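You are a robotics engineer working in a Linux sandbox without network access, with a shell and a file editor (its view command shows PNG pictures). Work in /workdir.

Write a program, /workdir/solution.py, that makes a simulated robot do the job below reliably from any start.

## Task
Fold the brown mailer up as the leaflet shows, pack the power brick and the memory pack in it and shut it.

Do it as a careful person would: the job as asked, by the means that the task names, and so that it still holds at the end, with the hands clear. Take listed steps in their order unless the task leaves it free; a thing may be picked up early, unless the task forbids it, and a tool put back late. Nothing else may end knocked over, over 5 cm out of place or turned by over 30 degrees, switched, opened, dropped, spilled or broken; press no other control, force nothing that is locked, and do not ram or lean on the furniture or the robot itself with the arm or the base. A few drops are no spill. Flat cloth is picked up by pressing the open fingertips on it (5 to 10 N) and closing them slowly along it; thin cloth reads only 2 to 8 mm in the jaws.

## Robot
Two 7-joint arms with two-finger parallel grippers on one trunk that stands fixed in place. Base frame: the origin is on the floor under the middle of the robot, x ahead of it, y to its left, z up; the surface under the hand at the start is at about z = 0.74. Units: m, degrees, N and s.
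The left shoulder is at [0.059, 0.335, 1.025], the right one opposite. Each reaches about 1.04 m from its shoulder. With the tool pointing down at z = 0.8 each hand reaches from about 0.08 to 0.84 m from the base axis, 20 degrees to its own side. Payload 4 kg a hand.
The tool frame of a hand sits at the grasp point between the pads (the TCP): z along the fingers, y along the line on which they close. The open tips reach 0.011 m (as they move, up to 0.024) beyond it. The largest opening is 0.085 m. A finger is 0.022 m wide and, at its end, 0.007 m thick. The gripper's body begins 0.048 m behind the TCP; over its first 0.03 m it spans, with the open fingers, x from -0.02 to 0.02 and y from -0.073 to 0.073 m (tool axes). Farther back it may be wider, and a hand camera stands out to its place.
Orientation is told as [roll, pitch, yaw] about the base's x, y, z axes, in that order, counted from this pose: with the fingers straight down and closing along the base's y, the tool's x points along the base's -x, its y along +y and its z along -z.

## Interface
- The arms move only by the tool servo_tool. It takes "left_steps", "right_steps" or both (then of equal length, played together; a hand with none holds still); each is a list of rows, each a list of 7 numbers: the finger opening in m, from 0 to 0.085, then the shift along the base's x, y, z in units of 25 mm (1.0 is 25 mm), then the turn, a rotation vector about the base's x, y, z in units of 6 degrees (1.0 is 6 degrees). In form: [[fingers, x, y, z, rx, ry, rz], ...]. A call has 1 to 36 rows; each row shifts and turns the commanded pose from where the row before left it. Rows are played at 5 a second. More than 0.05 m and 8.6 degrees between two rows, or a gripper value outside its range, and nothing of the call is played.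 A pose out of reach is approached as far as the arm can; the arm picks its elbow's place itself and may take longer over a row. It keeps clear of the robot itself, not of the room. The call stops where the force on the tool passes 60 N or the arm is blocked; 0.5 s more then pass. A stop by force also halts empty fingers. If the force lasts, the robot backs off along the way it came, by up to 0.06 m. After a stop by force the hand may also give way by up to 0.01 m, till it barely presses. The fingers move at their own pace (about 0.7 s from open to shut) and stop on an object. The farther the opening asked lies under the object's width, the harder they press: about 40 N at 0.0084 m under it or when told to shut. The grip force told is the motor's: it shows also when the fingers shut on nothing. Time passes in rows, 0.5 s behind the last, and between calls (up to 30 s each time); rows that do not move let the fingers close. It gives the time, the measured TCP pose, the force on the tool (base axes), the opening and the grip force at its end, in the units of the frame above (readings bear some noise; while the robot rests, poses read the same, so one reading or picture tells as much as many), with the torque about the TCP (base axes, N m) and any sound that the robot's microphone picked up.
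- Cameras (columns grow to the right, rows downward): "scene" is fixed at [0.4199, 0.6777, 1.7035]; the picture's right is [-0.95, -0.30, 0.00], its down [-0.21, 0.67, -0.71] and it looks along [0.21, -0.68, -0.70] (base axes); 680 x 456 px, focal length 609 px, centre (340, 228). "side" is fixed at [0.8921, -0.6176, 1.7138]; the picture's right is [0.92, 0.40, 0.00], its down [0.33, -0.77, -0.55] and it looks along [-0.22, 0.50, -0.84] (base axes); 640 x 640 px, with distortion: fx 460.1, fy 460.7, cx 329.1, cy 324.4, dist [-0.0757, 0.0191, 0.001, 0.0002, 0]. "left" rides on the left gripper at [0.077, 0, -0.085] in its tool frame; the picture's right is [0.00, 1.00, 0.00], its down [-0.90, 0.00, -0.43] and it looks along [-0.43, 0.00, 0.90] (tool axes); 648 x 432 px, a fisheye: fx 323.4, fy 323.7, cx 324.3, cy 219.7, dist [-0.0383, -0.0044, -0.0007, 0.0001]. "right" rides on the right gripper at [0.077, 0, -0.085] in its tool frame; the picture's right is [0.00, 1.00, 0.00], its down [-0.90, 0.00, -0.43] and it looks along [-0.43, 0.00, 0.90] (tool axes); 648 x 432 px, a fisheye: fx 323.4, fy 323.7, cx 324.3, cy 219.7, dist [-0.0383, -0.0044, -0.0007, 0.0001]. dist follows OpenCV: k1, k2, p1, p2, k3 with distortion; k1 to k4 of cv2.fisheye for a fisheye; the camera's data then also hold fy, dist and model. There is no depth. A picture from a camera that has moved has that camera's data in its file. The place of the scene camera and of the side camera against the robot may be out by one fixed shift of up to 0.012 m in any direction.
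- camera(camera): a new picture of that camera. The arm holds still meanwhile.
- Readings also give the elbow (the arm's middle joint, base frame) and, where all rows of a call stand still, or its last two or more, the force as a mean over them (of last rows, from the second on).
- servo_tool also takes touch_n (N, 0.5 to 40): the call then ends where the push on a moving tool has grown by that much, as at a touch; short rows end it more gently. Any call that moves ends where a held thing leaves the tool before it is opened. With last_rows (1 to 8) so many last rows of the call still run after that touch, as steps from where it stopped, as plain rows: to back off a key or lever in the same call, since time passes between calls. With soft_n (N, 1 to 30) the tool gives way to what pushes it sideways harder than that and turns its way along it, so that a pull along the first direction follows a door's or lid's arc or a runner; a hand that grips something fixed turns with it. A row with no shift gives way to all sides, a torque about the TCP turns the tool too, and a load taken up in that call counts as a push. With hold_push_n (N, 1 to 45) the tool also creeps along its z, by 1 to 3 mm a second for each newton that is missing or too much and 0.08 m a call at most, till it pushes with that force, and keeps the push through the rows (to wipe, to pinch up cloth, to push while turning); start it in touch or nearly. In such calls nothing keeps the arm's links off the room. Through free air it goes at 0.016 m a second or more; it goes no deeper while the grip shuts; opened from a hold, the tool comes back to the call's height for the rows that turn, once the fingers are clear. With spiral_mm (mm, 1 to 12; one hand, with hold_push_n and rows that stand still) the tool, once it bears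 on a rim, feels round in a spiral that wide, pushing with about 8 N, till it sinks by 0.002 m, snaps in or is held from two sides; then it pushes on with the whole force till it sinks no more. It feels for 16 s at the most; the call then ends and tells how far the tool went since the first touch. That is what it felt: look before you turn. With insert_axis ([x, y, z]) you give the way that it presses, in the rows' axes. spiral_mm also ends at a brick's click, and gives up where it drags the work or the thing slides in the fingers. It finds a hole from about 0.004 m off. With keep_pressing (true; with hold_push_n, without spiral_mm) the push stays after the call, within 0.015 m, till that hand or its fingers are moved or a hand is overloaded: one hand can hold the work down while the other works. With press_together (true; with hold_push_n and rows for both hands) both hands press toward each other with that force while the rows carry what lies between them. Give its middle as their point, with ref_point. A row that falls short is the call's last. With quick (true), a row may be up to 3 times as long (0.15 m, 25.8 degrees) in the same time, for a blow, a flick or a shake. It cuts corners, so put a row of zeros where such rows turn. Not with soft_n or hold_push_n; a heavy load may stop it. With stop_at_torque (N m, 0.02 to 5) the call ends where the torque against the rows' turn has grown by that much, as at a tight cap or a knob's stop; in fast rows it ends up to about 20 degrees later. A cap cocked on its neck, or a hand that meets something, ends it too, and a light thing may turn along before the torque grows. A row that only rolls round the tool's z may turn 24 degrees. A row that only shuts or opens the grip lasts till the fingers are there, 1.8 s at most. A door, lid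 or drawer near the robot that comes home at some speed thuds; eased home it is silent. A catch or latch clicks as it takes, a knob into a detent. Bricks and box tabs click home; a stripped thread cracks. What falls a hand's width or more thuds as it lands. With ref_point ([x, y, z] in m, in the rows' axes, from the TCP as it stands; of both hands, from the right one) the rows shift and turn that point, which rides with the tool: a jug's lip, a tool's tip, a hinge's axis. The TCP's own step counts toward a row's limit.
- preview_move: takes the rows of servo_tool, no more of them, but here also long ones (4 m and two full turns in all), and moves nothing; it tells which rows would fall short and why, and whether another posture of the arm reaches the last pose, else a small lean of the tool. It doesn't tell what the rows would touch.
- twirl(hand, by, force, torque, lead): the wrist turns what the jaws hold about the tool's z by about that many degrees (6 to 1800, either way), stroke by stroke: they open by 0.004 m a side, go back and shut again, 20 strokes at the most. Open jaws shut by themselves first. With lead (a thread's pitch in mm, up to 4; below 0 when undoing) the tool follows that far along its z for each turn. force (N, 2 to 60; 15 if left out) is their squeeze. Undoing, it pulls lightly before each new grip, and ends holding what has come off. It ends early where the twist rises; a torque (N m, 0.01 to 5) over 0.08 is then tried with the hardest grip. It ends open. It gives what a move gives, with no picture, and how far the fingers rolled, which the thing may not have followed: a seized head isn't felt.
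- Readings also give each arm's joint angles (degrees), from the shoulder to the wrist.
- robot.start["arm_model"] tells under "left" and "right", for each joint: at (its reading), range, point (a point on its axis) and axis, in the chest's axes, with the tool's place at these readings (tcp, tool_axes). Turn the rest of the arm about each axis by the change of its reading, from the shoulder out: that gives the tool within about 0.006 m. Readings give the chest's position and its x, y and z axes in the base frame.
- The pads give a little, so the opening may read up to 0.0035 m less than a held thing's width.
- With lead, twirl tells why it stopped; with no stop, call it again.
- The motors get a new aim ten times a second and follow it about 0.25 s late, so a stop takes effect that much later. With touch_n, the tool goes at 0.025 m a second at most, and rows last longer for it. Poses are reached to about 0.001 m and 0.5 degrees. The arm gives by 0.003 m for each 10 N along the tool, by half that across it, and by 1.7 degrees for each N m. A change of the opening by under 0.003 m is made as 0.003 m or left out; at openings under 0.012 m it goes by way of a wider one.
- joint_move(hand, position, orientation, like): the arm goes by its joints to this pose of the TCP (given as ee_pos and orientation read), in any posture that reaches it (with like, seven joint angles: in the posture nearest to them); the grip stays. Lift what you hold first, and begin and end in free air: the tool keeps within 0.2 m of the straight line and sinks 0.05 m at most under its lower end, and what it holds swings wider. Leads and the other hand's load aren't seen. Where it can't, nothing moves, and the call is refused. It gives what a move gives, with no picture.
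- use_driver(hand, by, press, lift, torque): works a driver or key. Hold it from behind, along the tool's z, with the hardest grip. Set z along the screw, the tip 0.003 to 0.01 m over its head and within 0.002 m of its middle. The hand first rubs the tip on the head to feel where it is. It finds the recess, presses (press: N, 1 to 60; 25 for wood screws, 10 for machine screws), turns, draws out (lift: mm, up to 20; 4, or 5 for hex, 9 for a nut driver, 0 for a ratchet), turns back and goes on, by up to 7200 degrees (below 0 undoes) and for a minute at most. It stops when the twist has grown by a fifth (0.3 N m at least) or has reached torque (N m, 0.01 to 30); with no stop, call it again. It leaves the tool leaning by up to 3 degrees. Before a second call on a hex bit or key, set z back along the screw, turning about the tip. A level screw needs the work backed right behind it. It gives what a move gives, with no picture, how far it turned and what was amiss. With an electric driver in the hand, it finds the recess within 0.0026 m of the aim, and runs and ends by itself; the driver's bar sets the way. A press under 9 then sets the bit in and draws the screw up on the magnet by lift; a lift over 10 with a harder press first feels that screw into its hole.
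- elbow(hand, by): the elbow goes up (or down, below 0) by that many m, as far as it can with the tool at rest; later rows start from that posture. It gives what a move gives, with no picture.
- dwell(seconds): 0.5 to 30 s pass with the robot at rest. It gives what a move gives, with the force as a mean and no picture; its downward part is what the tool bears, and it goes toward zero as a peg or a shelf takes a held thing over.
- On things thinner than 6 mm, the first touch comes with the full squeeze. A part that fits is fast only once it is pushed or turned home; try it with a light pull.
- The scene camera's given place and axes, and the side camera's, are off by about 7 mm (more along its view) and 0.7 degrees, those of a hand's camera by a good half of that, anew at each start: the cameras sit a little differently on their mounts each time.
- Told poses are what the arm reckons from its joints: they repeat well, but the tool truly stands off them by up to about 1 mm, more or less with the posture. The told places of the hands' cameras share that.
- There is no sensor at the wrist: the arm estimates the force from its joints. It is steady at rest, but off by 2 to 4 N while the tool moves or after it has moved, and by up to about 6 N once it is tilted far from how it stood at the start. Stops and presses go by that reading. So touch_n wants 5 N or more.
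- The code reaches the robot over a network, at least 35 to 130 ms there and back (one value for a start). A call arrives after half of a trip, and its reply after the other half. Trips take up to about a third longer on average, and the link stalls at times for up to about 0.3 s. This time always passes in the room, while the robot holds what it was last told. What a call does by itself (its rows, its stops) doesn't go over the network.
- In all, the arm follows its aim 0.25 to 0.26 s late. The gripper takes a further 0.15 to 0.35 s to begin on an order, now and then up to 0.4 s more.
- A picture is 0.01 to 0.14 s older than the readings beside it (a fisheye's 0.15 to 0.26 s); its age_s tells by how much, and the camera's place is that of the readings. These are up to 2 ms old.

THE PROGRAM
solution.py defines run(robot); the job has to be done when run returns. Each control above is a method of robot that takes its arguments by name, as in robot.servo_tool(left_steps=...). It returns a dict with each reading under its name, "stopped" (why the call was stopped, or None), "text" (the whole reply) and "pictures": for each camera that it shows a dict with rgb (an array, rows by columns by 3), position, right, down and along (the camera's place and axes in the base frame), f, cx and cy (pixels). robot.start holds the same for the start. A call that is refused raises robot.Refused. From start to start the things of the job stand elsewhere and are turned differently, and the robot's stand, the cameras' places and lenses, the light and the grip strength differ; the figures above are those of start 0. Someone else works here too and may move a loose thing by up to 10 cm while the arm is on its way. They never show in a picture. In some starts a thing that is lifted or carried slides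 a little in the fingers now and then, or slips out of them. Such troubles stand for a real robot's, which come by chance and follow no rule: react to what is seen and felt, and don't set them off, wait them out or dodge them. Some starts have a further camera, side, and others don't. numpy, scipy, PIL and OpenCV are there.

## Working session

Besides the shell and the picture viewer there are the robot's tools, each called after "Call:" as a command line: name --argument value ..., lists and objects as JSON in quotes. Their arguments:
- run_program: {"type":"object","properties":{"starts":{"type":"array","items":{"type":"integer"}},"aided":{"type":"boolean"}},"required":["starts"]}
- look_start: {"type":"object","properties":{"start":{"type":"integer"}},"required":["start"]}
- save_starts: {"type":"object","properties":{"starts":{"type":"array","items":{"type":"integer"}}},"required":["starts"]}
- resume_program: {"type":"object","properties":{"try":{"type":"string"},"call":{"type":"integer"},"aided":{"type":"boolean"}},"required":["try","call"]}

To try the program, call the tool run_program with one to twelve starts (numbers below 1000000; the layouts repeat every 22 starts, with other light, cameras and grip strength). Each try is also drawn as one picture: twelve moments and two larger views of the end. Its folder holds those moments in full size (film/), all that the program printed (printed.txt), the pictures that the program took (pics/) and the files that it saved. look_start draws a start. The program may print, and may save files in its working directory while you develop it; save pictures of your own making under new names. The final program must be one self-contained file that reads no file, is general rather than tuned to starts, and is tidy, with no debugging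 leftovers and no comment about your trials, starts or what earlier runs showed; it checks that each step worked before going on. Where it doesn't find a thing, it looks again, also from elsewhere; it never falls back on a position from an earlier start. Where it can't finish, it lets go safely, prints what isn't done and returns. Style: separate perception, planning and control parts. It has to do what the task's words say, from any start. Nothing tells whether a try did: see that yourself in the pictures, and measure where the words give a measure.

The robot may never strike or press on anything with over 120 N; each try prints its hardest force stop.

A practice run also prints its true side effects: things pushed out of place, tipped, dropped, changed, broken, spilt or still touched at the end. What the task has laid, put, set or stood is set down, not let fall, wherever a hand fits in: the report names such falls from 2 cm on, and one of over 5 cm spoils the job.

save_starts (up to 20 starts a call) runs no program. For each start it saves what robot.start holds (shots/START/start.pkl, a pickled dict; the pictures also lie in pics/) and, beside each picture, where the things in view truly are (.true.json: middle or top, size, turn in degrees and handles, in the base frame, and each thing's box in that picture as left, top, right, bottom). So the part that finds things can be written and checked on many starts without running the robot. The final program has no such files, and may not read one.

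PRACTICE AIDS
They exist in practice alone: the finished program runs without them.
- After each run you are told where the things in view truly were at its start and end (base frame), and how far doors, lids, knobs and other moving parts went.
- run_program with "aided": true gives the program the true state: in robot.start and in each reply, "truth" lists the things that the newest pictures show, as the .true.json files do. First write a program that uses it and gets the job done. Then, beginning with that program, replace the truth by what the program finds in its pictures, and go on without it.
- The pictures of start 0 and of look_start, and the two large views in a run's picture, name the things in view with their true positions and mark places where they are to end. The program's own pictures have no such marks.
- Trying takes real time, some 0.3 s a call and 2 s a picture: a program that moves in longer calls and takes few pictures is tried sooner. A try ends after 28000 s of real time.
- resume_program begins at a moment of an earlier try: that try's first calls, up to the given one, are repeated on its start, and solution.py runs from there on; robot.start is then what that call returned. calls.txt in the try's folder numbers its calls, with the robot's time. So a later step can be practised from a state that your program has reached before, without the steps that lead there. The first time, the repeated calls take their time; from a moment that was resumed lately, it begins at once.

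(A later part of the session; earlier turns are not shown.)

```bash
cd /workdir; cat parts/0_geometry.py parts/2_planning.py
```

```text
"""Fold the brown mailer, pack the power brick and the memory pack in it and shut it.

Lengths are in millimetres and angles in degrees.  The mailer's own frame has its origin under
the middle of the bottom panel, X along the long side and Y toward the lid.

Parts: geometry (what hands and mailer look like), perception (where things are), planning
(which paths to take), control (playing them on the robot) and the job that ties them together.
"""
import re
from contextlib import suppress
from functools import partial
from typing import NamedTuple

import cv2
import numpy as np
from scipy import ndimage
from scipy.spatial import cKDTree
from scipy.spatial.transform import Rotation


# ======================================================================================
# Geometry
# ======================================================================================

TABLE_TOP = 740.0
CARD = 2.8
HANDS = ("left", "right")
SIDE = {"left": -1, "right": 1}
OTHER = {"left": "right", "right": "left"}
UP = np.array([0.0, 0.0, 1.0])
TOOL_DOWN = np.diag([-1.0, 1.0, -1.0])


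class Trouble(Exception):
    """A step did not go as planned."""


def sin(degrees):
    return np.sin(np.radians(degrees))


def cos(degrees):
    return np.cos(np.radians(degrees))


def wrap(degrees, about=0.0):
    return (degrees - about + 180.0) % 360.0 - 180.0 + about


def bearing(vector):
    return np.degrees(np.arctan2(vector[1], vector[0]))


def rotation(vector):
    """The rotation matrix of a rotation vector given in degrees."""
    return cv2.Rodrigues(np.radians(np.asarray(vector, float)))[0]


def rotation_between(start, end):
    return Rotation.from_matrix(end @ start.T).as_rotvec(degrees=True)


def fingertip_reach(opening):
    """How far the fingertips stand beyond the tool centre point at this opening."""
    return np.sqrt(57.5 ** 2 - (opening / 2 - 5.7) ** 2) - 33.0


class Pose(NamedTuple):
    """A hand: tool centre point, attitude and jaw opening, in the base frame."""

    point: np.ndarray
    attitude: np.ndarray
    opening: float = 0.0

    def shifted(self, vector):
        return self._replace(point=self.point + vector)

    def raised(self, height):
        return self.shifted(height * UP)

    def backed(self, distance):
        return self.shifted(-distance * self.attitude[:, 2])

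    def opened(self, opening):
        return self._replace(opening=opening)


class Frame:
    """A place on the table top."""

    def __init__(self, x, y, yaw):
        self.x, self.y, self.yaw = float(x), float(y), float(yaw)
        self.origin = np.array([self.x, self.y, TABLE_TOP])
        self.axes = rotation(UP * self.yaw)

    def point(self, local):
        return self.origin + self.vector(local)

    def vector(self, local):
        return np.asarray(local, float) @ self.axes.T

    def local(self, point):
        return (np.asarray(point, float) - self.origin) @ self.axes

    def toward(self, goal, part):
        return Frame(self.x + (goal.x - self.x) * part, self.y + (goal.y - self.y) * part,
                     self.yaw + wrap(goal.yaw - self.yaw) * part)

    def near(self, other, distance, turn):
        return (np.hypot(self.x - other.x, self.y - other.y) <= distance
                and abs(wrap(self.yaw - other.yaw)) <= turn)

    def attitude(self, heading, lean=0.0, toward=None):
        """Fingers down, the camera on the side of `heading`, the wrist leaning `toward`."""
        toward = heading if toward is None else toward
        tilt = rotation([-sin(toward) * lean, cos(toward) * lean, 0])
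        return self.axes @ tilt @ rotation(UP * (heading + 180)) @ TOOL_DOWN

    def tip(self, local, attitude, opening=0.0, edge=0.0):
        """The pose that puts the fingertips' middle, or a point `edge` beside it, on `local`."""
        offset = attitude @ [edge, 0, fingertip_reach(opening)]
        return Pose(self.point(local) - offset, attitude, opening)


BASE = Frame(0, 0, 0)


def outward(hand, angle=0.0):
    """A direction in the mailer's frame, given for the right hand and mirrored for the left."""
    return 90 + SIDE[hand] * (angle - 90)


class Panel(NamedTuple):
    parent: str
    hinge: tuple
    axis: tuple
    outline: np.ndarray


def blank_panels():
    """The panels of the flat blank, each hinged on its parent; folding up counts positive."""
    def symmetric(half):
        return half + [(-x, y) for x, y in half[::-1]]

    corner = [(62 + 25 * cos(a), 285.5 + 25 * sin(a)) for a in (0, 22.5, 45, 67.5, 90)]
    ear = [(100, 64.5), (154, 64.5), (158.2, 70), (158.2, 112.5), (133.7, 126), (100, 128.5)]
    wing = [(92.2, 131.5), (112, 138), (122, 144.5), (132, 154), (141.7, 168), (151, 182),
            (151, 220), (92.2, 241.5)]
    front = [(0, -119.4), (7, -122.3), (10, -129.4), (100, -129.4), (100, -61.4)]
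    panels = {
        "bottom": (None, (0, 0), (1, 0), symmetric([(103.3, -61.4), (103.3, 61.4)])),
        "front": ("bottom", (0, -61.4), (-1, 0), symmetric(front)[:-1]),
        "back": ("bottom", (0, 61.4), (1, 0), symmetric([(100, 61.4), (100, 129.5)])),
        "lid": ("back", (0, 129.5), (1, 0), symmetric([(92.2, 129.5), (92.2, 249)])),
        "flap": ("lid", (0, 249), (1, 0), symmetric([(87, 249)] + corner)),
    }
    for hand, side in SIDE.items():
        for name, parent, hinge, outline in (
            ("front ear", "front", 100, [(x, -y) for x, y in ear]),
            ("back ear", "back", 100, ear),
            ("wing", "lid", 92.2, wing),
            ("outer", "bottom", 103.3, [(103.3, -63), (171.3, -63), (171.3, 63), (103.3, 63)]),
            ("top", f"{hand} outer", 171.3,
             [(171.3, -59.6), (178.3, -59.6), (178.3, 59.6), (171.3, 59.6)]),
            ("inner", f"{hand} top", 178.3,
             [(178.3, -59.6), (245.3, -56.6), (245.3, 56.6), (178.3, 59.6)]),
        ):
            panels[f"{hand} {name}"] = (parent, (side * hinge, 0), (0, -side),
                                        [(side * x, y) for x, y in outline])
    return {name: Panel(parent, hinge, axis, np.array(outline, float))
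            for name, (parent, hinge, axis, outline) in panels.items()}


PANELS = blank_panels()


def placement(panel, angles):
    """Rotation and shift that take a panel's middle plane from the flat blank to its place."""
    parent, hinge, axis, _ = PANELS[panel]
    if parent is None:
        return np.eye(3), UP * CARD / 2
    turn, shift = placement(parent, angles)
    fold, pivot = rotation(np.r_[axis, 0] * angles.get(panel, 0.0)), np.r_[hinge, 0]
    return turn @ fold, turn @ (pivot - fold @ pivot) + shift


def on_panel(panel, angles, x, y, z=0.0):
    turn, shift = placement(panel, angles)
    return turn @ [x, y, z] + shift


def outer_face(panel, angles, x, y):
    """A point on the side of a panel that lay on the table, and that side's normal."""
    turn, shift = placement(panel, angles)
    return turn @ [x, y, -CARD / 2] + shift, -turn[:, 2]


class Mailer(NamedTuple):
    """Where the mailer lies and how far each panel is folded."""

    frame: Frame
    angles: dict

    def angle(self, panel):
        return self.angles.get(panel, 0.0)

    def folded(self, angles):
        return Mailer(self.frame, {**self.angles, **angles})

    def at(self, frame):
        return Mailer(frame, self.angles)

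    def outlines(self):
        """Each panel's outline in the base frame."""
        outlines = {}
        for name, panel in PANELS.items():
            turn, shift = placement(name, self.angles)
            outlines[name] = self.frame.point(panel.outline @ turn[:, :2].T + shift)
        return outlines


class Item(NamedTuple):
    """A thing to be packed, where it was last seen, and how far off its middle it is held."""

    name: str
    colour: str
    length: float
    width: float
    height: float
    frame: Frame = None
    slid: float = 0.0

    def at(self, frame):
        return self._replace(frame=frame)

    def corners(self, z=0.0):
        return self.frame.point([(x * self.length / 2, y * self.width / 2, z)
                                 for x, y in ((1, 1), (-1, 1), (-1, -1), (1, -1))])


BRICK = Item("power brick", "black", 96, 42, 24)
MEMORY = Item("memory pack", "teal", 90, 52, 18)
ITEMS = (MEMORY, BRICK)


class Table(NamedTuple):
    """The free part of the table top: from its front edge to the leaflet, and end to end."""

    front: float
    back: float
    right: float
    left: float


CAMERA_PLACE = np.array([77.0, 0.0, -85.0])
SHOULDER = {hand: np.array([59.0, -335.0 * SIDE[hand], 1025.0]) for hand in HANDS}
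WRIST_BEHIND = 286.0


def hand_spheres(pose):
    """Centres and radii of spheres that stand for a hand, its camera and its wrist."""
    half, tip = pose.opening / 2, fingertip_reach(pose.opening)
    spheres = [(0, 0, -70, 26), (0, 0, -115, 40), (0, 0, -180, 42), (0, 0, -250, 42),
               (81, 0, -96, 20)]
    for side in (1, -1):
        spheres += [(x, side * (half + 3.5), tip - z, 4) for x in (-7, 7) for z in (4, 14, 24)]
        spheres += [(0, side * (half + 15), tip - 48, 15), (0, side * 50, -65, 20)]
    spheres = np.array(spheres)
    return np.c_[pose.point + spheres[:, :3] @ pose.attitude.T, spheres[:, 3]]


def wrist_from_shoulder(hand, pose):
    return pose.backed(WRIST_BEHIND).point - SHOULDER[hand]


class Arm:
    """Kinematics of one arm, for many postures at once."""

    def __init__(self, model, chest, chest_axes):
        self.zero = np.array(model["at"], float)
        self.limits = np.array(model["range"], float)
        self.points = 1000 * (np.array(model["point"]) @ chest_axes + chest)
        self.axes = np.array(model["axis"]) @ chest_axes
        self.axes /= np.linalg.norm(self.axes, axis=1, keepdims=True)
        self.cross = np.cross(np.eye(3), self.axes[:, None])
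        self.tool = 1000 * (np.array(model["tcp"]) @ chest_axes + chest)
        self.attitude = (np.array(model["tool_axes"]) @ chest_axes).T

    def forward(self, postures):
        """Tool points, tool attitudes, joint points and joint axes."""
        change = (postures - self.zero)[:, :, None, None]
        turns = np.eye(3) + sin(change) * self.cross + (1 - cos(change)) * (self.cross @ self.cross)
        turn, shift = np.tile(np.eye(3), (len(postures), 1, 1)), np.zeros((len(postures), 3))
        points, axes = [], []
        for joint, (point, axis) in enumerate(zip(self.points, self.axes)):
            points.append(turn @ point + shift)
            axes.append(turn @ axis)
            turn = turn @ turns[:, joint]
            shift = points[-1] - turn @ point
        return (turn @ self.tool + shift, turn @ self.attitude,
                np.stack(points, 1), np.stack(axes, 1))

    def linearised(self, postures, pose):
        """Jacobians, what is missing to `pose` (a radian counts 300 mm), and joint points."""
        tool, attitude, points, axes = self.forward(postures)
        twist = Rotation.from_matrix(pose.attitude @ attitude.transpose(0, 2, 1)).as_rotvec()
        jacobian = np.concatenate([np.cross(axes, tool[:, None] - points), 300 * axes], 2)
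        return jacobian.transpose(0, 2, 1), np.c_[pose.point - tool, 300 * twist], points

    def follow(self, postures, pose, rounds=3):
        """The least joint motion to `pose`, as the servo takes it; also the miss and the joints."""
        for _ in range(rounds):
            jacobian, missing, _ = self.linearised(postures, pose)
            square = jacobian @ jacobian.transpose(0, 2, 1) + 100 * np.eye(6)
            step = jacobian.transpose(0, 2, 1) @ np.linalg.solve(square, missing[..., None])
            step = np.degrees(step[..., 0])
            step /= np.maximum(1, np.abs(step).max(1, keepdims=True) / 20)
            postures = np.clip(postures + step, *self.limits.T)
        _, missing, points = self.linearised(postures, pose)
        return postures, np.linalg.norm(missing, axis=1), points

    def swivels(self, posture, pose, steps=9):
        """The postures that reach `pose` with the elbow swung to either side, in order."""
        middle = self.follow(np.array([posture], float), pose, 40)[0]
        chains, ends, ways = [middle], np.repeat(middle, 2, 0), None
        for _ in range(steps):
            idle = np.linalg.svd(self.linearised(ends, pose)[0])[2][:, -1]
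            ways = idle[:1] * [[1], [-1]] if ways is None else ways
            ways = idle * np.sign(np.sum(idle * ways, 1, keepdims=True))
            ends = self.follow(ends + 18 * ways, pose, 4)[0]
            chains = [ends[:1]] + chains + [ends[1:]]
        return np.vstack(chains)


# ======================================================================================
# Planning: steps and postures
# ======================================================================================

class Move(NamedTuple):
    """Lead one hand, or both in step, through poses."""

    paths: dict
    stride: float = 40.0
    settle: int = 0
    turn: float = 5.5
    travel: bool = False
    about: float = None


class Press(NamedTuple):
    """Set the shut fingers on the card and leave them pressing."""

    hand: str
    pose: Pose


class Release(NamedTuple):
    """End a Press and lift the hand."""

    hand: str
    height: float


class Gripped(NamedTuple):
    """Check that the jaws stand about this wide."""

    hand: str
    least: float
    most: float


class Wait(NamedTuple):
    seconds: float


class Look(NamedTuple):
    """Check with this hand's camera that what is worked on, or held, is where the plan has it."""

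    hand: str
    held: bool = False


def move(hand, *poses, **pace):
    return Move({hand: list(poses)}, **pace)


def travel(hand, *poses, settle=1, about=None):
    """A move through free air; the wrist unwinds to within half a turn of the heading `about`."""
    return Move({hand: list(poses)}, settle=settle, travel=True, about=about)


def tilt_and_heading(attitude):
    back = -attitude[:, 2]
    lean, toward = np.degrees(np.arccos(np.clip(back[2], -1, 1))), bearing(back)
    tilt = np.array([-sin(toward) * lean, cos(toward) * lean, 0])
    return np.r_[tilt[:2], bearing((rotation(tilt).T @ attitude)[:, 0])]


def attitude_from(tilt_x, tilt_y, heading):
    return rotation([tilt_x, tilt_y, 0]) @ rotation(UP * (heading + 180)) @ TOOL_DOWN


def rows_of(step, poses, headings):
    """The pose of each moving hand in every row of a Move; `headings` count whole turns too."""
    rows = {hand: [] for hand in step.paths}
    poses, headings = dict(poses), dict(headings)
    for goals in zip(*step.paths.values()):
        legs, count = {}, 1
        for hand, goal in zip(step.paths, goals):
            start, end = tilt_and_heading(poses[hand].attitude), tilt_and_heading(goal.attitude)
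            about = 40 * SIDE[hand] if step.about is None else step.about
            start[2] = wrap(start[2], headings[hand])
            end[2] = wrap(end[2], about if step.travel else start[2])
            legs[hand] = (poses[hand].point, start, goal, end)
            count = max(count, np.linalg.norm(goal.point - poses[hand].point) / step.stride,
< truncated lines 416-731 >
...ont wall."""
    way = [mailer.at(mailer.frame.toward(goal, part)) for part in np.linspace(0, 1, 7)]
    return [*take_wall(mailer, "right"),
            move("right", *[wall_grip(on_way, "right", lift=1.5) for on_way in way],
                 stride=20, turn=5, settle=1),
            *leave_wall(way[-1], "right"), move("right", wall_grip(way[-1], "right", 200, 45))]


SCOOP_LEAN = 55
SCOOP_HEIGHT = 1.5 + 22 * sin(SCOOP_LEAN)


def plan_back_wall(mailer):
    """The right hand tips the lid up, the left finger gets under the flap and swings it over."""
    frame = mailer.frame
    attitude = frame.attitude(270, SCOOP_LEAN, 90)

    def scoop(y, z):
        return frame.tip((40, y, z), attitude, edge=11)

    def swinging(angle):
        x, y, depth = scheduled([(5, 40, 289, 26), (50, -40, 275, 36)], angle)
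        return against(frame, attitude, *outer_face("flap", {"back": angle}, x, y), depth)

    tipped = wall_grip(mailer, "right", lift=2, tilt=15)
    return [*take_wall(mailer, "right"), move("right", tipped, turn=5),
            travel("left", scoop(345, 170), scoop(345, 60)),
            move("left", scoop(340, SCOOP_HEIGHT), scoop(289, SCOOP_HEIGHT), stride=20),
            *leave_wall(mailer, "right"),
            *hold_down(mailer, "right", -142, -20, frame.attitude(180, 48), above=90),
            move("left", *map(swinging, np.linspace(8, 146, 20)), stride=30), Wait(5),
            move("left", *map(swinging, np.linspace(146, 62, 11)), stride=35),
            move("left", swinging(62).backed(70)), Release("right", 130)]


EAR_ATTITUDES = {
    "back": [(0, 180, 54, 4), (45, 180, 54, 0), (90, 180, 50, -5), (120, 180, 30, -35),
             (150, 180, 30, -60)],
    "front": [(0, 90, 36, -14), (45, 80, 38, -5), (90, 65, 38, 0), (120, 55, 25, 0),
              (150, 70, 8, 0)],
}


EAR_SQUARE = 72


def plan_ears(mailer, hand, overfold=150):
    """One finger sweeps the ears on its side inward, far enough for them to rest square."""
    frame, side, other = mailer.frame, SIDE[hand], OTHER[hand]
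    steps = [*hold_down(mailer, other, -55 * side, -5, frame.attitude(outward(other), 18)),
             Look(hand)]
    for wall, end in (("back", 1), ("front", -1)):
        ear = f"{hand} {wall} ear"
        if mailer.angle(ear) >= EAR_SQUARE:
            continue

        def sweeping(angle, gap=0):
            y = end * (61.4 + np.interp(angle, (0, 90), (15, 18)))
            point, normal = outer_face(ear, {**mailer.angles, ear: angle}, 145 * side, y)
            heading, lean, toward = scheduled(EAR_ATTITUDES[wall], angle)
            attitude = frame.attitude(outward(hand, heading), lean, outward(hand, toward))
            return against(frame, attitude, point + gap * normal, normal)

        behind = sweeping(0, 20)
        steps += [travel(hand, behind.shifted(frame.vector([50 * side, 0, 75])),
                         behind.shifted(frame.vector([30 * side, 0, 20])), behind),
                  move(hand, *map(sweeping, np.linspace(0, overfold, 17)), stride=12), Wait(4),
                  move(hand, *map(sweeping, np.linspace(overfold, 70, 9)), stride=15),
                  move(hand, sweeping(70).backed(100))]
    return steps + [Release(other, 130)]


def plan_outer_wall(mailer, hand):
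    """The other hand tips this side up, and a finger gets under it and raises it."""
    frame, side, other = mailer.frame, SIDE[hand], OTHER[hand]
    attitude = frame.attitude(outward(other), SCOOP_LEAN, outward(hand))
    pivot = 103 if mailer.angle(f"{other} outer") > 20 else 245

    def scoop(x, z):
        return frame.tip((side * x, 0, z), attitude, edge=11)

    def raising(angle):
        x, depth = scheduled([(7, 224, 26), (50, 215, 36)], angle)
        face = outer_face(f"{hand} inner", {f"{hand} outer": angle}, side * x, 0)
        return against(frame, attitude, *face, depth)

    tipped = wall_grip(mailer, other, lift=2, tilt=side * np.degrees(55 / (245 + pivot)),
                       pivot=pivot)
    return [*take_wall(mailer, other), move(other, tipped, turn=5),
            travel(hand, scoop(285, 120), scoop(275, 60)),
            move(hand, scoop(270, SCOOP_HEIGHT), scoop(224, SCOOP_HEIGHT), stride=20),
            move(other, wall_grip(mailer, other), stride=10, turn=3),
            *leave_wall(mailer.folded({"front": 89}), other),
            *hold_down(mailer, other, 10 * side, -5, frame.attitude(outward(other), 8), above=120),
            move(hand, *map(raising, np.linspace(10, 92, 13)), stride=25), Wait(4),
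            move(hand, *map(raising, np.linspace(92, 36, 7)), stride=30),
            move(hand, raising(36).backed(60)), Release(other, 130)]


def on_ears(mailer, hand, walls=(91, 91), inset=22, depth=11):
    """Two fingertips on the ears of one side, `inset` from front and back wall at these angles."""
    fore = on_panel("front", {"front": walls[0]}, 0, -126.4, inset)[1:]
    rear = on_panel("back", {"back": walls[1]}, 0, 126.4, inset)[1:]
    y, z = (rear + fore) / 2
    attitude = mailer.frame.attitude(outward(hand), bearing(rear - fore), 270)
    opening = min(85, np.linalg.norm(rear - fore) - 14)
    return mailer.frame.tip((101 * SIDE[hand], y - 1, z - depth), attitude, opening)


def plan_brace(mailer, hand):
    """Bear on the ears of one side and so draw front and back wall upright.

    The first pull eases the folds, so that the second can land on the ears' level parts.
    """
    at = partial(on_ears, mailer, hand)

    def pull(start, inset):
        return [travel(hand, at(start, inset, -12), settle=4),
                move(hand, at(start, inset), stride=6, settle=2),
                *[move(hand, at(walls, inset), settle=1)
                  for walls in np.linspace(start, (91, 91), 6)[1:]]]

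    start = (mailer.angle("front"), mailer.angle("back"))
    return [travel(hand, at(start, 29, -50)), *pull(start, 29), Wait(5),
            move(hand, at(inset=29, depth=-15), stride=8), *pull((80, 80), 22)]


def plan_inner_wall(mailer, hand):
    """Open jaws roll the inner wall over the ears and pinch it home; a press seats its tabs."""
    frame, side, other = mailer.frame, SIDE[hand], OTHER[hand]

    def jaws(x, z, opening, lean=0.0):
        """The inner finger's gripping edge at (x, z)."""
        middle = (side * (x + opening / 2 * cos(lean)), -8, z - opening / 2 * sin(lean))
        return frame.tip(middle, frame.attitude(270, lean, outward(hand)), opening)

    def knuckling(x, z, lean):
        """The back of the inner finger at (x, z)."""
        return jaws(x + 7 * cos(lean), z - 7 * sin(lean), 56, lean)

    def behind_wall(angle, length):
        """While the wall lies flatter than the finger, its far edge bears on the finger."""
        slope = max(angle, 68)
        return (103.3 + length * cos(angle) - 20 * cos(slope) + 1.4 * sin(angle),
                1.4 + length * sin(angle) - 20 * sin(slope) - 1.4 * cos(angle))

    def raising(angle):
        return knuckling(*behind_wall(angle, 142), 22)

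    def tipping(angle):
        radius = np.interp(angle, (0, 90), (52, 50))
        return knuckling(103.3 - radius * sin(angle) + 1.4 * cos(angle),
                         69.4 + radius * cos(angle) + 1.4 * sin(angle),
                         np.interp(angle, (0, 75), (22, 6)))

    def shoving(angle):
        """The outer finger raises a wall that is bent already; the bent part is between the jaws."""
        x, z = behind_wall(angle, 71)
        return jaws(x - 85 * cos(22), z + 85 * sin(22), 85, 22)

    def lowering(angle):
        radius = np.interp(angle, (12, 24, 36, 48, 56, 62, 68), (40, 41, 43, 46, 50, 55, 59))
        x = 96.4 - radius * cos(angle) - 1.4 * sin(angle)
        z = 68.4 - radius * sin(angle) + 1.4 * cos(angle)
        opening = min(56, np.interp(angle, (0, 60), (114, 105.5)) - x)
        return jaws(x, z, opening, np.interp(angle, (0, 50), (6, 0)))

    def pinching(opening):
        return jaws(104.7 - max(opening, 10), 13, max(opening, 10)).opened(opening)

    def seating(z):
        return frame.tip((97 * side, -8, z), frame.attitude(270))

    outer = mailer.angle(f"{hand} outer")
    steps = [*hold_down(mailer, other, -58 * side, -8, frame.attitude(outward(other), 7)), Look(hand)]
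    if mailer.angle(f"{hand} top") + mailer.angle(f"{hand} inner") < 60:
        start, level = min(60, outer - 5), tipping(90)
        steps += [travel(hand, raising(start).shifted(frame.vector([30 * side, 0, 80])),
                         raising(start).shifted(frame.vector([15 * side, 0, 5]))),
                  move(hand, *map(raising, np.linspace(start, 90, 6)),
                       *map(tipping, range(15, 76, 15)), stride=12, settle=1),
                  move(hand, tipping(75).shifted(frame.vector([3 * side, 0, 0])), settle=1)]
    else:
        start, level = outer - 6, jaws(53, 76, 56, 20)
        steps += [travel(hand, shoving(start).backed(110), shoving(start).backed(60), settle=3),
                  move(hand, *map(shoving, np.linspace(start, 90, 7)), stride=10, settle=1),
                  move(hand, level, settle=3)]
    over_the_ears = [move(hand, *map(lowering, (12, 24, 36)), stride=6, settle=1)]
    if min(mailer.angle("front"), mailer.angle("back")) < 85:
        # Front and back wall must have play while the top of the side wall passes between them.
        steps += [Release(other, 100), *plan_brace(mailer, other)]
        over_the_ears = [move(other, on_ears(mailer, other, depth=-1), stride=5, settle=2),
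                         *over_the_ears, move(other, on_ears(mailer, other, depth=6), settle=1)]
    return steps + [
        move(hand, level, stride=6), *over_the_ears,
        move(hand, *map(lowering, (48, 56, 62)), stride=6),
        move(hand, lowering(68), stride=6, settle=1),
        move(hand, *[pinching(opening) for opening in np.repeat((26, 21, 16, 11, 0), 2)], settle=3),
        move(hand, pinching(0).opened(30), settle=4), move(hand, pinching(0).opened(30).backed(85)),
        travel(hand, seating(90), settle=3), travel(hand, seating(76)),
        move(hand, seating(62), seating(56), stride=5, settle=3), move(hand, seating(130)),
        Release(other, 130)]


WING_ATTITUDES = [(0, 90, 35, 10), (45, 60, 35, -10), (90, 10, 35, -40), (130, -20, 38, -65),
                  (165, -20, 42, -80)]


def plan_wing(mailer, hand):
    """One finger sweeps a wing of the standing lid inward, far enough for it to rest square."""
    frame, side, other = mailer.frame, SIDE[hand], OTHER[hand]
    wing = f"{hand} wing"
    overfold = 163 if mailer.angle(wing) < 70 else 167

    def sweeping(angle, gap=0):
        x = side * (92.2 + np.interp(angle, (90, 165), (42, 46)))
        point, normal = outer_face(wing, {**mailer.angles, wing: angle}, x, 181.5)
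        heading, lean, toward = scheduled(WING_ATTITUDES, angle)
        attitude = frame.attitude(outward(hand, heading), lean, outward(hand, toward))
        return against(frame, attitude, point + gap * normal, normal, 14)

    start = max(0, min(60, mailer.angle(wing) - 20))
    behind = sweeping(start, 15)
    holding = frame.attitude(outward(other), 20, outward(other, -25))
    return [*hold_down(mailer, other, -55 * side, -63, holding, z=69.4, above=90), Look(hand),
            travel(hand, behind.shifted(frame.vector([80 * side, 0, 50])),
                   behind.shifted(frame.vector([40 * side, 0, 0])), behind),
            move(hand, *map(sweeping, np.linspace(start, overfold, 17)), stride=12), Wait(4),
            move(hand, *map(sweeping, np.linspace(overfold, 72, 9)), stride=15),
            move(hand, sweeping(72).backed(100)), Release(other, 100)]


def hold_side_wall(mailer):
    attitude = mailer.frame.attitude(180, 24)
    return [*hold_down(mailer, "left", -109.6, -15, attitude, z=68.5, above=70), Look("right")]


def plan_flap(mailer):
    """A fingertip on the flap's free edge buckles it forward while the lid stays up."""
    frame, lid = mailer.frame, mailer.angle("lid")

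    def on_edge(lean_of_lid, angle, z):
        angles = {**mailer.angles, "lid": lid + lean_of_lid, "flap": angle}
        point = on_panel("flap", angles, 15, 310.5, np.interp(angle, (12, 45), (1.4, -1.4)))
        attitude = frame.attitude(270, np.interp(angle, (0, 108), (12, 18)))
        return frame.tip(point + z * UP, attitude, edge=np.interp(angle, (0, 108), (0, -1)))

    start = mailer.angle("flap")
    buckling = [(5, 4, -4), (3, 12, -8), (2, 18, -11), (1, 26, -12), (0, 40, -7), (0, 55, -3),
                (0, 70, -2), (0, 85, -2), (0, 97, -2), (0, 108, -2)]
    if start > 12:
        buckling = [(0, angle, -3) for angle in np.linspace(start, 108, 9)]
    over = on_edge(0, start, 22)
    return [*hold_side_wall(mailer),
            travel("right", over.shifted(frame.vector([115, -70, 8])), over, on_edge(0, start, 8)),
            move("right", on_edge(0, start, -3), stride=4, settle=1),
            move("right", *[on_edge(*place) for place in buckling], stride=4), Wait(3),
            move("right", *[on_edge(0, angle, 1) for angle in np.linspace(108, 52, 6)], stride=10),
            move("right", on_edge(0, 52, 1).backed(40)), Release("left", 100)]


def plan_lid(mailer, opening=50, radius=37):
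    """The front finger keeps the flap tucked while the rear one brings the lid down."""
    frame = mailer.frame

    def across(lean):
        return np.array([0, cos(lean), sin(lean)])

    def front_finger_at(point, lean):
        return frame.tip(point + across(lean) * opening / 2, frame.attitude(0, lean, 270), opening)

    def on_flap(lid, flap, gap=0):
        lean = np.interp(lid, (10, 68), (8, 25))
        point, normal = outer_face("flap", {"back": 90, "lid": lid, "flap": flap}, 0, 249 + radius)
        return front_finger_at(point + normal * (gap + max(0, 7 * across(lean) @ normal)), lean)

    def on_lid(y, z, lean):
        return front_finger_at([0, y, z] - opening * across(lean), lean)

    lid, flap = mailer.angle("lid") + mailer.angle("back") - 90, mailer.angle("flap") - 5
    above = on_flap(lid, flap, 25)
    _, edge_y, edge_z = on_panel("flap", mailer.angles, 0, 310.5)
    if edge_y > -66 and edge_z < 60:
        tucking = [travel("right", on_lid(-34, 190, 12), on_lid(-34, 115, 12))]
    else:
        tucking = [
            travel("right", above.shifted(frame.vector([115, -50, 25])),
                   above.shifted(frame.vector([0, -25, 15])), above, on_flap(lid, flap, 6)),
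            move("right", *[on_flap(lid, angle) for angle in np.linspace(flap, 105, 5)],
                 *[on_flap(angle, 111) for angle in np.linspace(min(lid + 6, 55), 63, 9)],
                 on_flap(68, 108), stride=6, settle=1),
            move("right", on_lid(-18, 96, 22), on_lid(-30, 93, 16), stride=6)]
    return [*hold_side_wall(mailer), *tucking,
            move("right", on_lid(-34, 82, 12), on_lid(-36, 66, 8), stride=6), Wait(4),
            move("right", on_lid(-36, 90, 8), on_lid(-36, 190, 8), stride=20), Release("left", 100)]
```

```bash
cd /workdir; sed -n 75,400p parts/2_planning.py
```

```text
    for goals in zip(*step.paths.values()):
        legs, count = {}, 1
        for hand, goal in zip(step.paths, goals):
            start, end = tilt_and_heading(poses[hand].attitude), tilt_and_heading(goal.attitude)
            about = 40 * SIDE[hand] if step.about is None else step.about
            start[2] = wrap(start[2], headings[hand])
            end[2] = wrap(end[2], about if step.travel else start[2])
            legs[hand] = (poses[hand].point, start, goal, end)
            count = max(count, np.linalg.norm(goal.point - poses[hand].point) / step.stride,
                        np.linalg.norm(end - start) / step.turn)
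            poses[hand], headings[hand] = goal, end[2]
        for hand, (point, start, goal, end) in legs.items():
            for part in np.linspace(0, 1, int(np.ceil(count - 1e-6)) + 1)[1:]:
                rows[hand].append(Pose(point + (goal.point - point) * part,
                                       attitude_from(*start + (end - start) * part), goal.opening))
    return rows, headings


def route(steps, hand, pose, heading):
    """All poses that one hand passes in a plan."""
    passed = [pose]
    for step in steps:
        if isinstance(step, Move) and hand in step.paths:
            alone = step._replace(paths={hand: step.paths[hand]}, stride=40.0, turn=7.5)
            rows, headings = rows_of(alone, {hand: passed[-1]}, {hand: heading})
            passed += rows[hand]
            heading = headings[hand]
        elif isinstance(step, Release) and step.hand == hand:
            passed.append(passed[-1].raised(step.height))
    return passed


USUAL_POSTURE = [-18, 17, -24, 97, 7, 68, -8]
STAND_POST = np.array([-60.0, 0.0])
GOOD_MARGIN = 40.0


def room_to_wall(points, wall):
    """The gap between the arm round these points and the wall at the table's right end."""
    return points[..., 1] - wall - 62


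def posture_margins(arm, hand, postures, poses, table):
    """How much room, in mm or its like, the arm keeps if it runs the poses from each posture."""
    margin = np.full(len(postures), np.inf)
    for pose in poses:
        postures, miss, joints = arm.follow(postures, pose)
        elbow, wrist = joints[:, 3], joints[:, 5]
        links = np.concatenate([np.linspace(joints[:, 1], elbow, 5), np.linspace(elbow, wrist, 5)])
        margin = np.minimum.reduce([
            margin,
            100 - 40 * miss,
            4 * np.minimum(postures - arm.limits[:, 0], arm.limits[:, 1] - postures).min(1),
            45 + 1.5 * np.abs(postures[:, 5]),
            room_to_wall(links, table.right).min(0),
            700 - elbow[:, 1],
            15 - 0.25 * SIDE[hand] * elbow[:, 1],
            elbow[:, 2] - TABLE_TOP - 200,
            np.linalg.norm(links[:, :, :2] - STAND_POST, axis=2).min(0) - 90,
        ])
    return margin


def rows_clear_of_wall(arm, posture, poses, wall):
    """How many of the poses the arm can run before its elbow has to be drawn in."""
    postures = np.array([posture], float)
    least = min(25, room_to_wall(arm.forward(postures)[2][0, 3], wall) - 1)
    for count, pose in enumerate(poses):
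        postures, _, joints = arm.follow(postures, pose)
        if room_to_wall(joints[0, 3], wall) < least:
            return count
    return len(poses)


def choose_posture(arm, hand, present, poses, table):
    """The posture to start from (None: the present one will do) and the margin it keeps."""
    postures = np.vstack([[present], arm.swivels(USUAL_POSTURE, poses[0])])
    margins = posture_margins(arm, hand, postures, poses, table)
    if margins[0] >= min(GOOD_MARGIN, margins.max() - 10):
        return None, margins[0]
    best = np.argmax(np.minimum(margins, 2 * GOOD_MARGIN)
                     - 0.1 * np.abs(postures - present).max(1))
    return postures[best], margins[best]


# ======================================================================================
# Planning: views
# ======================================================================================

def camera_at(x, y, height, heading, lean, toward):
    attitude = BASE.attitude(heading, lean, toward)
    return Pose(BASE.point([x, y, height]) - attitude @ CAMERA_PLACE, attitude)


def middle_of(mailer):
    corners = np.vstack(list(mailer.outlines().values()))
    return (corners.min(0) + corners.max(0))[:2] / 2


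def watch_pose(hand, middle, lean=22):
    """Where a hand waits between steps: out of the way, with its camera on the mailer."""
    x, y = np.clip(middle, (470, -10), (590, 80))
    return camera_at(x - 20, y - 230 * SIDE[hand], 400, 0, lean, 180)


def way_out(hand, pose, mailer):
    """Poses that take a low hand clear of the standing lid, on its way to where it waits."""
    if mailer is None or pose.point[2] > TABLE_TOP + 320:
        return []
    x, y, z = mailer.frame.local(pose.point)
    if mailer.angle("back") > 20 and abs(wrap(mailer.frame.yaw + 90)) < 45:
        x = SIDE[hand] * max(SIDE[hand] * x, 230)
    return [pose._replace(point=mailer.frame.point((x, y, max(z, 190))))]


def search_poses(hand):
    """Views of the far and outer parts of the table."""
    return [camera_at(640, -300 * SIDE[hand], 420, 0, 38, 180)]


def calibration_poses(hand, middle):
    """Views of the flat blank from round about, which show how the camera sits on the hand."""
    (x, y), side = np.clip(middle, (450, -100), (620, 150)), SIDE[hand]
    return [camera_at(x, y - 70 * side, 380, 90 * side, 15, -90 * side),
            camera_at(x - 130, y - 70 * side, 340, 170 * side, 0, 0),
            camera_at(x - 20, y - 170 * side, 320, -80 * side, 0, 0)]


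# ======================================================================================
# Planning: sliding the flat blank between two fingertips
# ======================================================================================

BLANK_MIDDLE = np.array([0.0, 60.0, 0.0])
SIDE_NOOK, LID_NOOK = np.array([158.2, 63.0]), np.array([87.0, 249.0])
NOOK_PAIRS = [((SIDE_NOOK, (side, 1)), (SIDE_NOOK, (-side, -1))) for side in (1, -1)] + [
    ((LID_NOOK, (side, 1)), (SIDE_NOOK, (-side, -1))) for side in (1, -1)]


def overhang_frame(table):
    """The front wall stands out over the table's edge, so that a finger gets under it."""
    return Frame(table.front + 89, 40, -90)


def overhangs(frame, table):
    goal = overhang_frame(table)
    return abs(frame.x - goal.x) < 11 and frame.near(goal, 28, 5)


def sideways_frame(table):
    """The lid points to the left, where the left hand gets under it."""
    return Frame(table.front + 180, 0, 0)


def packing_frame(table):
    """Both hands reach the box and its standing lid."""
    return Frame(min(max(550, table.front + 100), table.back - 220), 35, -90)


def work_frame(table):
    """The right arm has room to get under the side wall."""
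    frame = packing_frame(table)
    return Frame(frame.x, max(frame.y, table.right + 660), frame.yaw)


def nook_pose(hand, frame, nook, heading=0, play=0, z=0):
    """Shut fingers in an inward corner of the blank's outline; far out, they lean over it."""
    corner, signs = nook
    place, inward = (*(corner + play) * signs, z), -np.array([*signs, 0])
    reach = np.linalg.norm((frame.point(place) - SHOULDER[hand])[:2])
    attitude = frame.attitude(heading, np.interp(reach, (630, 760), (0, 26)), bearing(inward))
    to_corner = np.sign(frame.vector(inward) @ attitude) * (11, 7, 0)
    return frame.tip(place, attitude).shifted(-attitude @ to_corner)


def slide_frame(start, goal, detour, shift_part, turn_part):
    """Part of the way, with the blank's middle bowed away from the robot by up to `detour`."""
    first, last = start.point(BLANK_MIDDLE), goal.point(BLANK_MIDDLE)
    turned = Frame(0, 0, start.toward(goal, turn_part).yaw)
    x, y, _ = first + (last - first) * shift_part - turned.vector(BLANK_MIDDLE)
    return Frame(x + detour * sin(180 * shift_part), y, turned.yaw)


def nooks_usable(frame, nooks, table):
    poses = [nook_pose(hand, frame, nooks[hand]) for hand in HANDS]
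    left, right = (pose.point for pose in poses)
    reach = [np.linalg.norm(wrist_from_shoulder(*pair)) for pair in zip(HANDS, poses)]
    return (left[1] - right[1] > 100 and 290 < min(reach) and max(reach) < 695
            and min(left[0], right[0]) > table.front + 4 and right[1] > table.right + 130)


def plan_slide(start, goal, table):
    for detour in (0, 35, 70, 110):
        strokes = fewest_strokes(start, goal, detour, table)
        if strokes:
            return strokes
    raise Trouble("the blank is out of reach")


def fewest_strokes(start, goal, detour, table, cells=12):
    """The strokes from `start` to `goal`, each as (nooks, frames on the way); None if none do.

    The search runs on a grid of how much of the shift and of the turn is done.
    """
    choices = [dict(zip(HANDS, pair[::order])) for pair in NOOK_PAIRS for order in (1, -1)]
    outline = np.vstack([panel.outline for panel in PANELS.values()])
    outline = np.c_[outline, np.zeros(len(outline))]
    deepest = max(table.back - 20, start.point(outline)[:, 0].max() + 3)
    parts = np.linspace(0, 1, cells + 1)
    frames = [[slide_frame(start, goal, detour, a, b) for b in parts] for a in parts]
    clear = np.array([[frame.point(outline)[:, 0].max() < deepest for frame in row] for row in frames])
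    usable = [clear & [[nooks_usable(frame, nooks, table) for frame in row] for row in frames]
              for nooks in choices]
    best = {(0, 0): (0.0, [])}
    nodes = list(np.ndindex(cells + 1, cells + 1))
    for node in nodes:
        for index, nooks in enumerate(choices):
            if node not in best or not usable[index][node]:
                continue
            precise = all(corner is SIDE_NOOK for corner, _ in nooks.values())
            for end in nodes:
                cost = best[node][0] + (1.0 if precise else 1.2) + 0.05 * (2 - sum(end) / cells)
                if end[0] < node[0] or end[1] < node[1] or cost >= best.get(end, (np.inf,))[0]:
                    continue
                line = np.linspace(node, end, cells + 1)
                if usable[index][tuple(np.rint(line).astype(int).T)].all():
                    best[end] = (cost, best[node][1] + [(nooks, line / cells)])
    if (cells, cells) not in best:
        return None
    return [(nooks, [slide_frame(start, goal, detour, *part) for part in line])
            for nooks, line in best[cells, cells][1]]


def plan_stroke(mailer, nooks, frames):
    halfway = frames[len(frames) // 2]
    headings = {}
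    for hand, nook in nooks.items():
        easy = bearing(wrist_from_shoulder(hand, nook_pose(hand, halfway, nook)))
        headings[hand] = 90 * round((easy - 30 * SIDE[hand] - halfway.yaw) / 90)

    def both(*places):
        return {hand: [nook_pose(hand, frame, nook, headings[hand], play, z)
                       for frame, play, z in places] for hand, nook in nooks.items()}

    first, last, low = mailer.frame, frames[-1], -1.2
    return [Move(both((first, 8, 130), (first, 8, 8)), settle=1, travel=True),
            Move(both((first, 8, low), (first, 1.2, low)), stride=5),
            Move(both(*[(frame, 1.2, low) for frame in frames]), stride=12, turn=3, settle=1),
            Move(both((last, 6, low), (last, 6, 40), (last, 6, 130)), stride=25)]


# ======================================================================================
# Planning: folds
# ======================================================================================

def hold_down(mailer, hand, x, y, attitude, z=None, above=130):
    """Steps that pin the mailer to the table; by default on a panel that lies flat."""
    if z is None:
        z = 3 + 11 * abs(attitude[2, 0]) + 7 * abs(attitude[2, 1])
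    pose = mailer.frame.tip((x, y, z), attitude)
    return [travel(hand, pose.raised(above), pose.raised(12)), Press(hand, pose)]


def against(frame, attitude, point, normal, depth=0):
    """Shut fingers touching a face from outside, with their end or with its last `depth` mm."""
    corners = [(x, y, -z) for x in (-11, 11) for y in (-7, 7) for z in (0, depth)]
    standoff = -(np.array(corners) @ attitude.T @ frame.vector(normal)).min()
    return frame.tip(point + normal * standoff, attitude)


def scheduled(table, angle):
    """The row of a table for an angle between those in its first column."""
    columns = np.array(table, float).T
    return [np.interp(angle, columns[0], column) for column in columns[1:]]


HALF_RAISED = 35


def plan_front_wall(mailer):
    """The right finger lifts the overhanging wall and folds it well past upright."""
    frame, x = mailer.frame, 28

    def lifting(angle):
        lean = np.interp(angle, (30, 90), (35, 45))
        if angle < 90 - lean:
            point = on_panel("front", {"front": angle}, x, -129.4, -1.4)
            point = point + 22 * np.array([0, sin(lean), -cos(lean)])
        else:
            radius = np.interp(angle, (50, 100), (46, 50))
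            point = on_panel("front", {"front": angle}, x, -61.4 - radius, -1.4)
        return frame.tip(point, frame.attitude(270, lean), edge=-11)

    start = 40 if mailer.angle("front") > HALF_RAISED else -6
    outside = lifting(start).shifted(frame.vector([0, -22, 0]))
    return [*hold_down(mailer, "left", -28, 32, frame.attitude(180, 15)), Look("right"),
            travel("right", outside.raised(150), outside.raised(50), outside),
            move("right", *map(lifting, np.linspace(start, 140, 22)), stride=10), Wait(5),
            move("right", *map(lifting, np.linspace(140, 62, 9)), stride=15),
            move("right", lifting(62).backed(40).raised(70)), Release("left", 130)]


def wall_grip(mailer, hand, radius=42, opening=0.0, lift=0.0, tilt=0.0, pivot=245):
    """Jaws astride the front wall; `tilt` tips the mailer up about a line `pivot` to its side."""
    frame, angle = mailer.frame, mailer.angle("front")
    tipping = rotation(frame.vector([0, -tilt, 0]))
    edge = frame.point([-pivot * np.sign(tilt), 0, 0])
    point = frame.point(on_panel("front", mailer.angles, 0, -61.4 - radius))
    attitude = frame.attitude(outward(hand), 90 - angle, 270)
    return Pose(edge + tipping @ (point - edge) + lift * UP, tipping @ attitude, opening)


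def take_wall(mailer, hand):
    return [travel(hand, wall_grip(mailer, hand, 200, 45), wall_grip(mailer, hand, 125, 45)),
            move(hand, wall_grip(mailer, hand, opening=45), stride=20),
            move(hand, wall_grip(mailer, hand), settle=4), Gripped(hand, 1, 7)]


def leave_wall(mailer, hand):
    return [move(hand, wall_grip(mailer, hand), stride=10, turn=3),
            move(hand, wall_grip(mailer, hand, opening=45), settle=3),
            move(hand, wall_grip(mailer, hand, 125, 45))]


def plan_carry(mailer, goal):
    """Slide and turn the mailer by its front wall."""
    way = [mailer.at(mailer.frame.toward(goal, part)) for part in np.linspace(0, 1, 7)]
```

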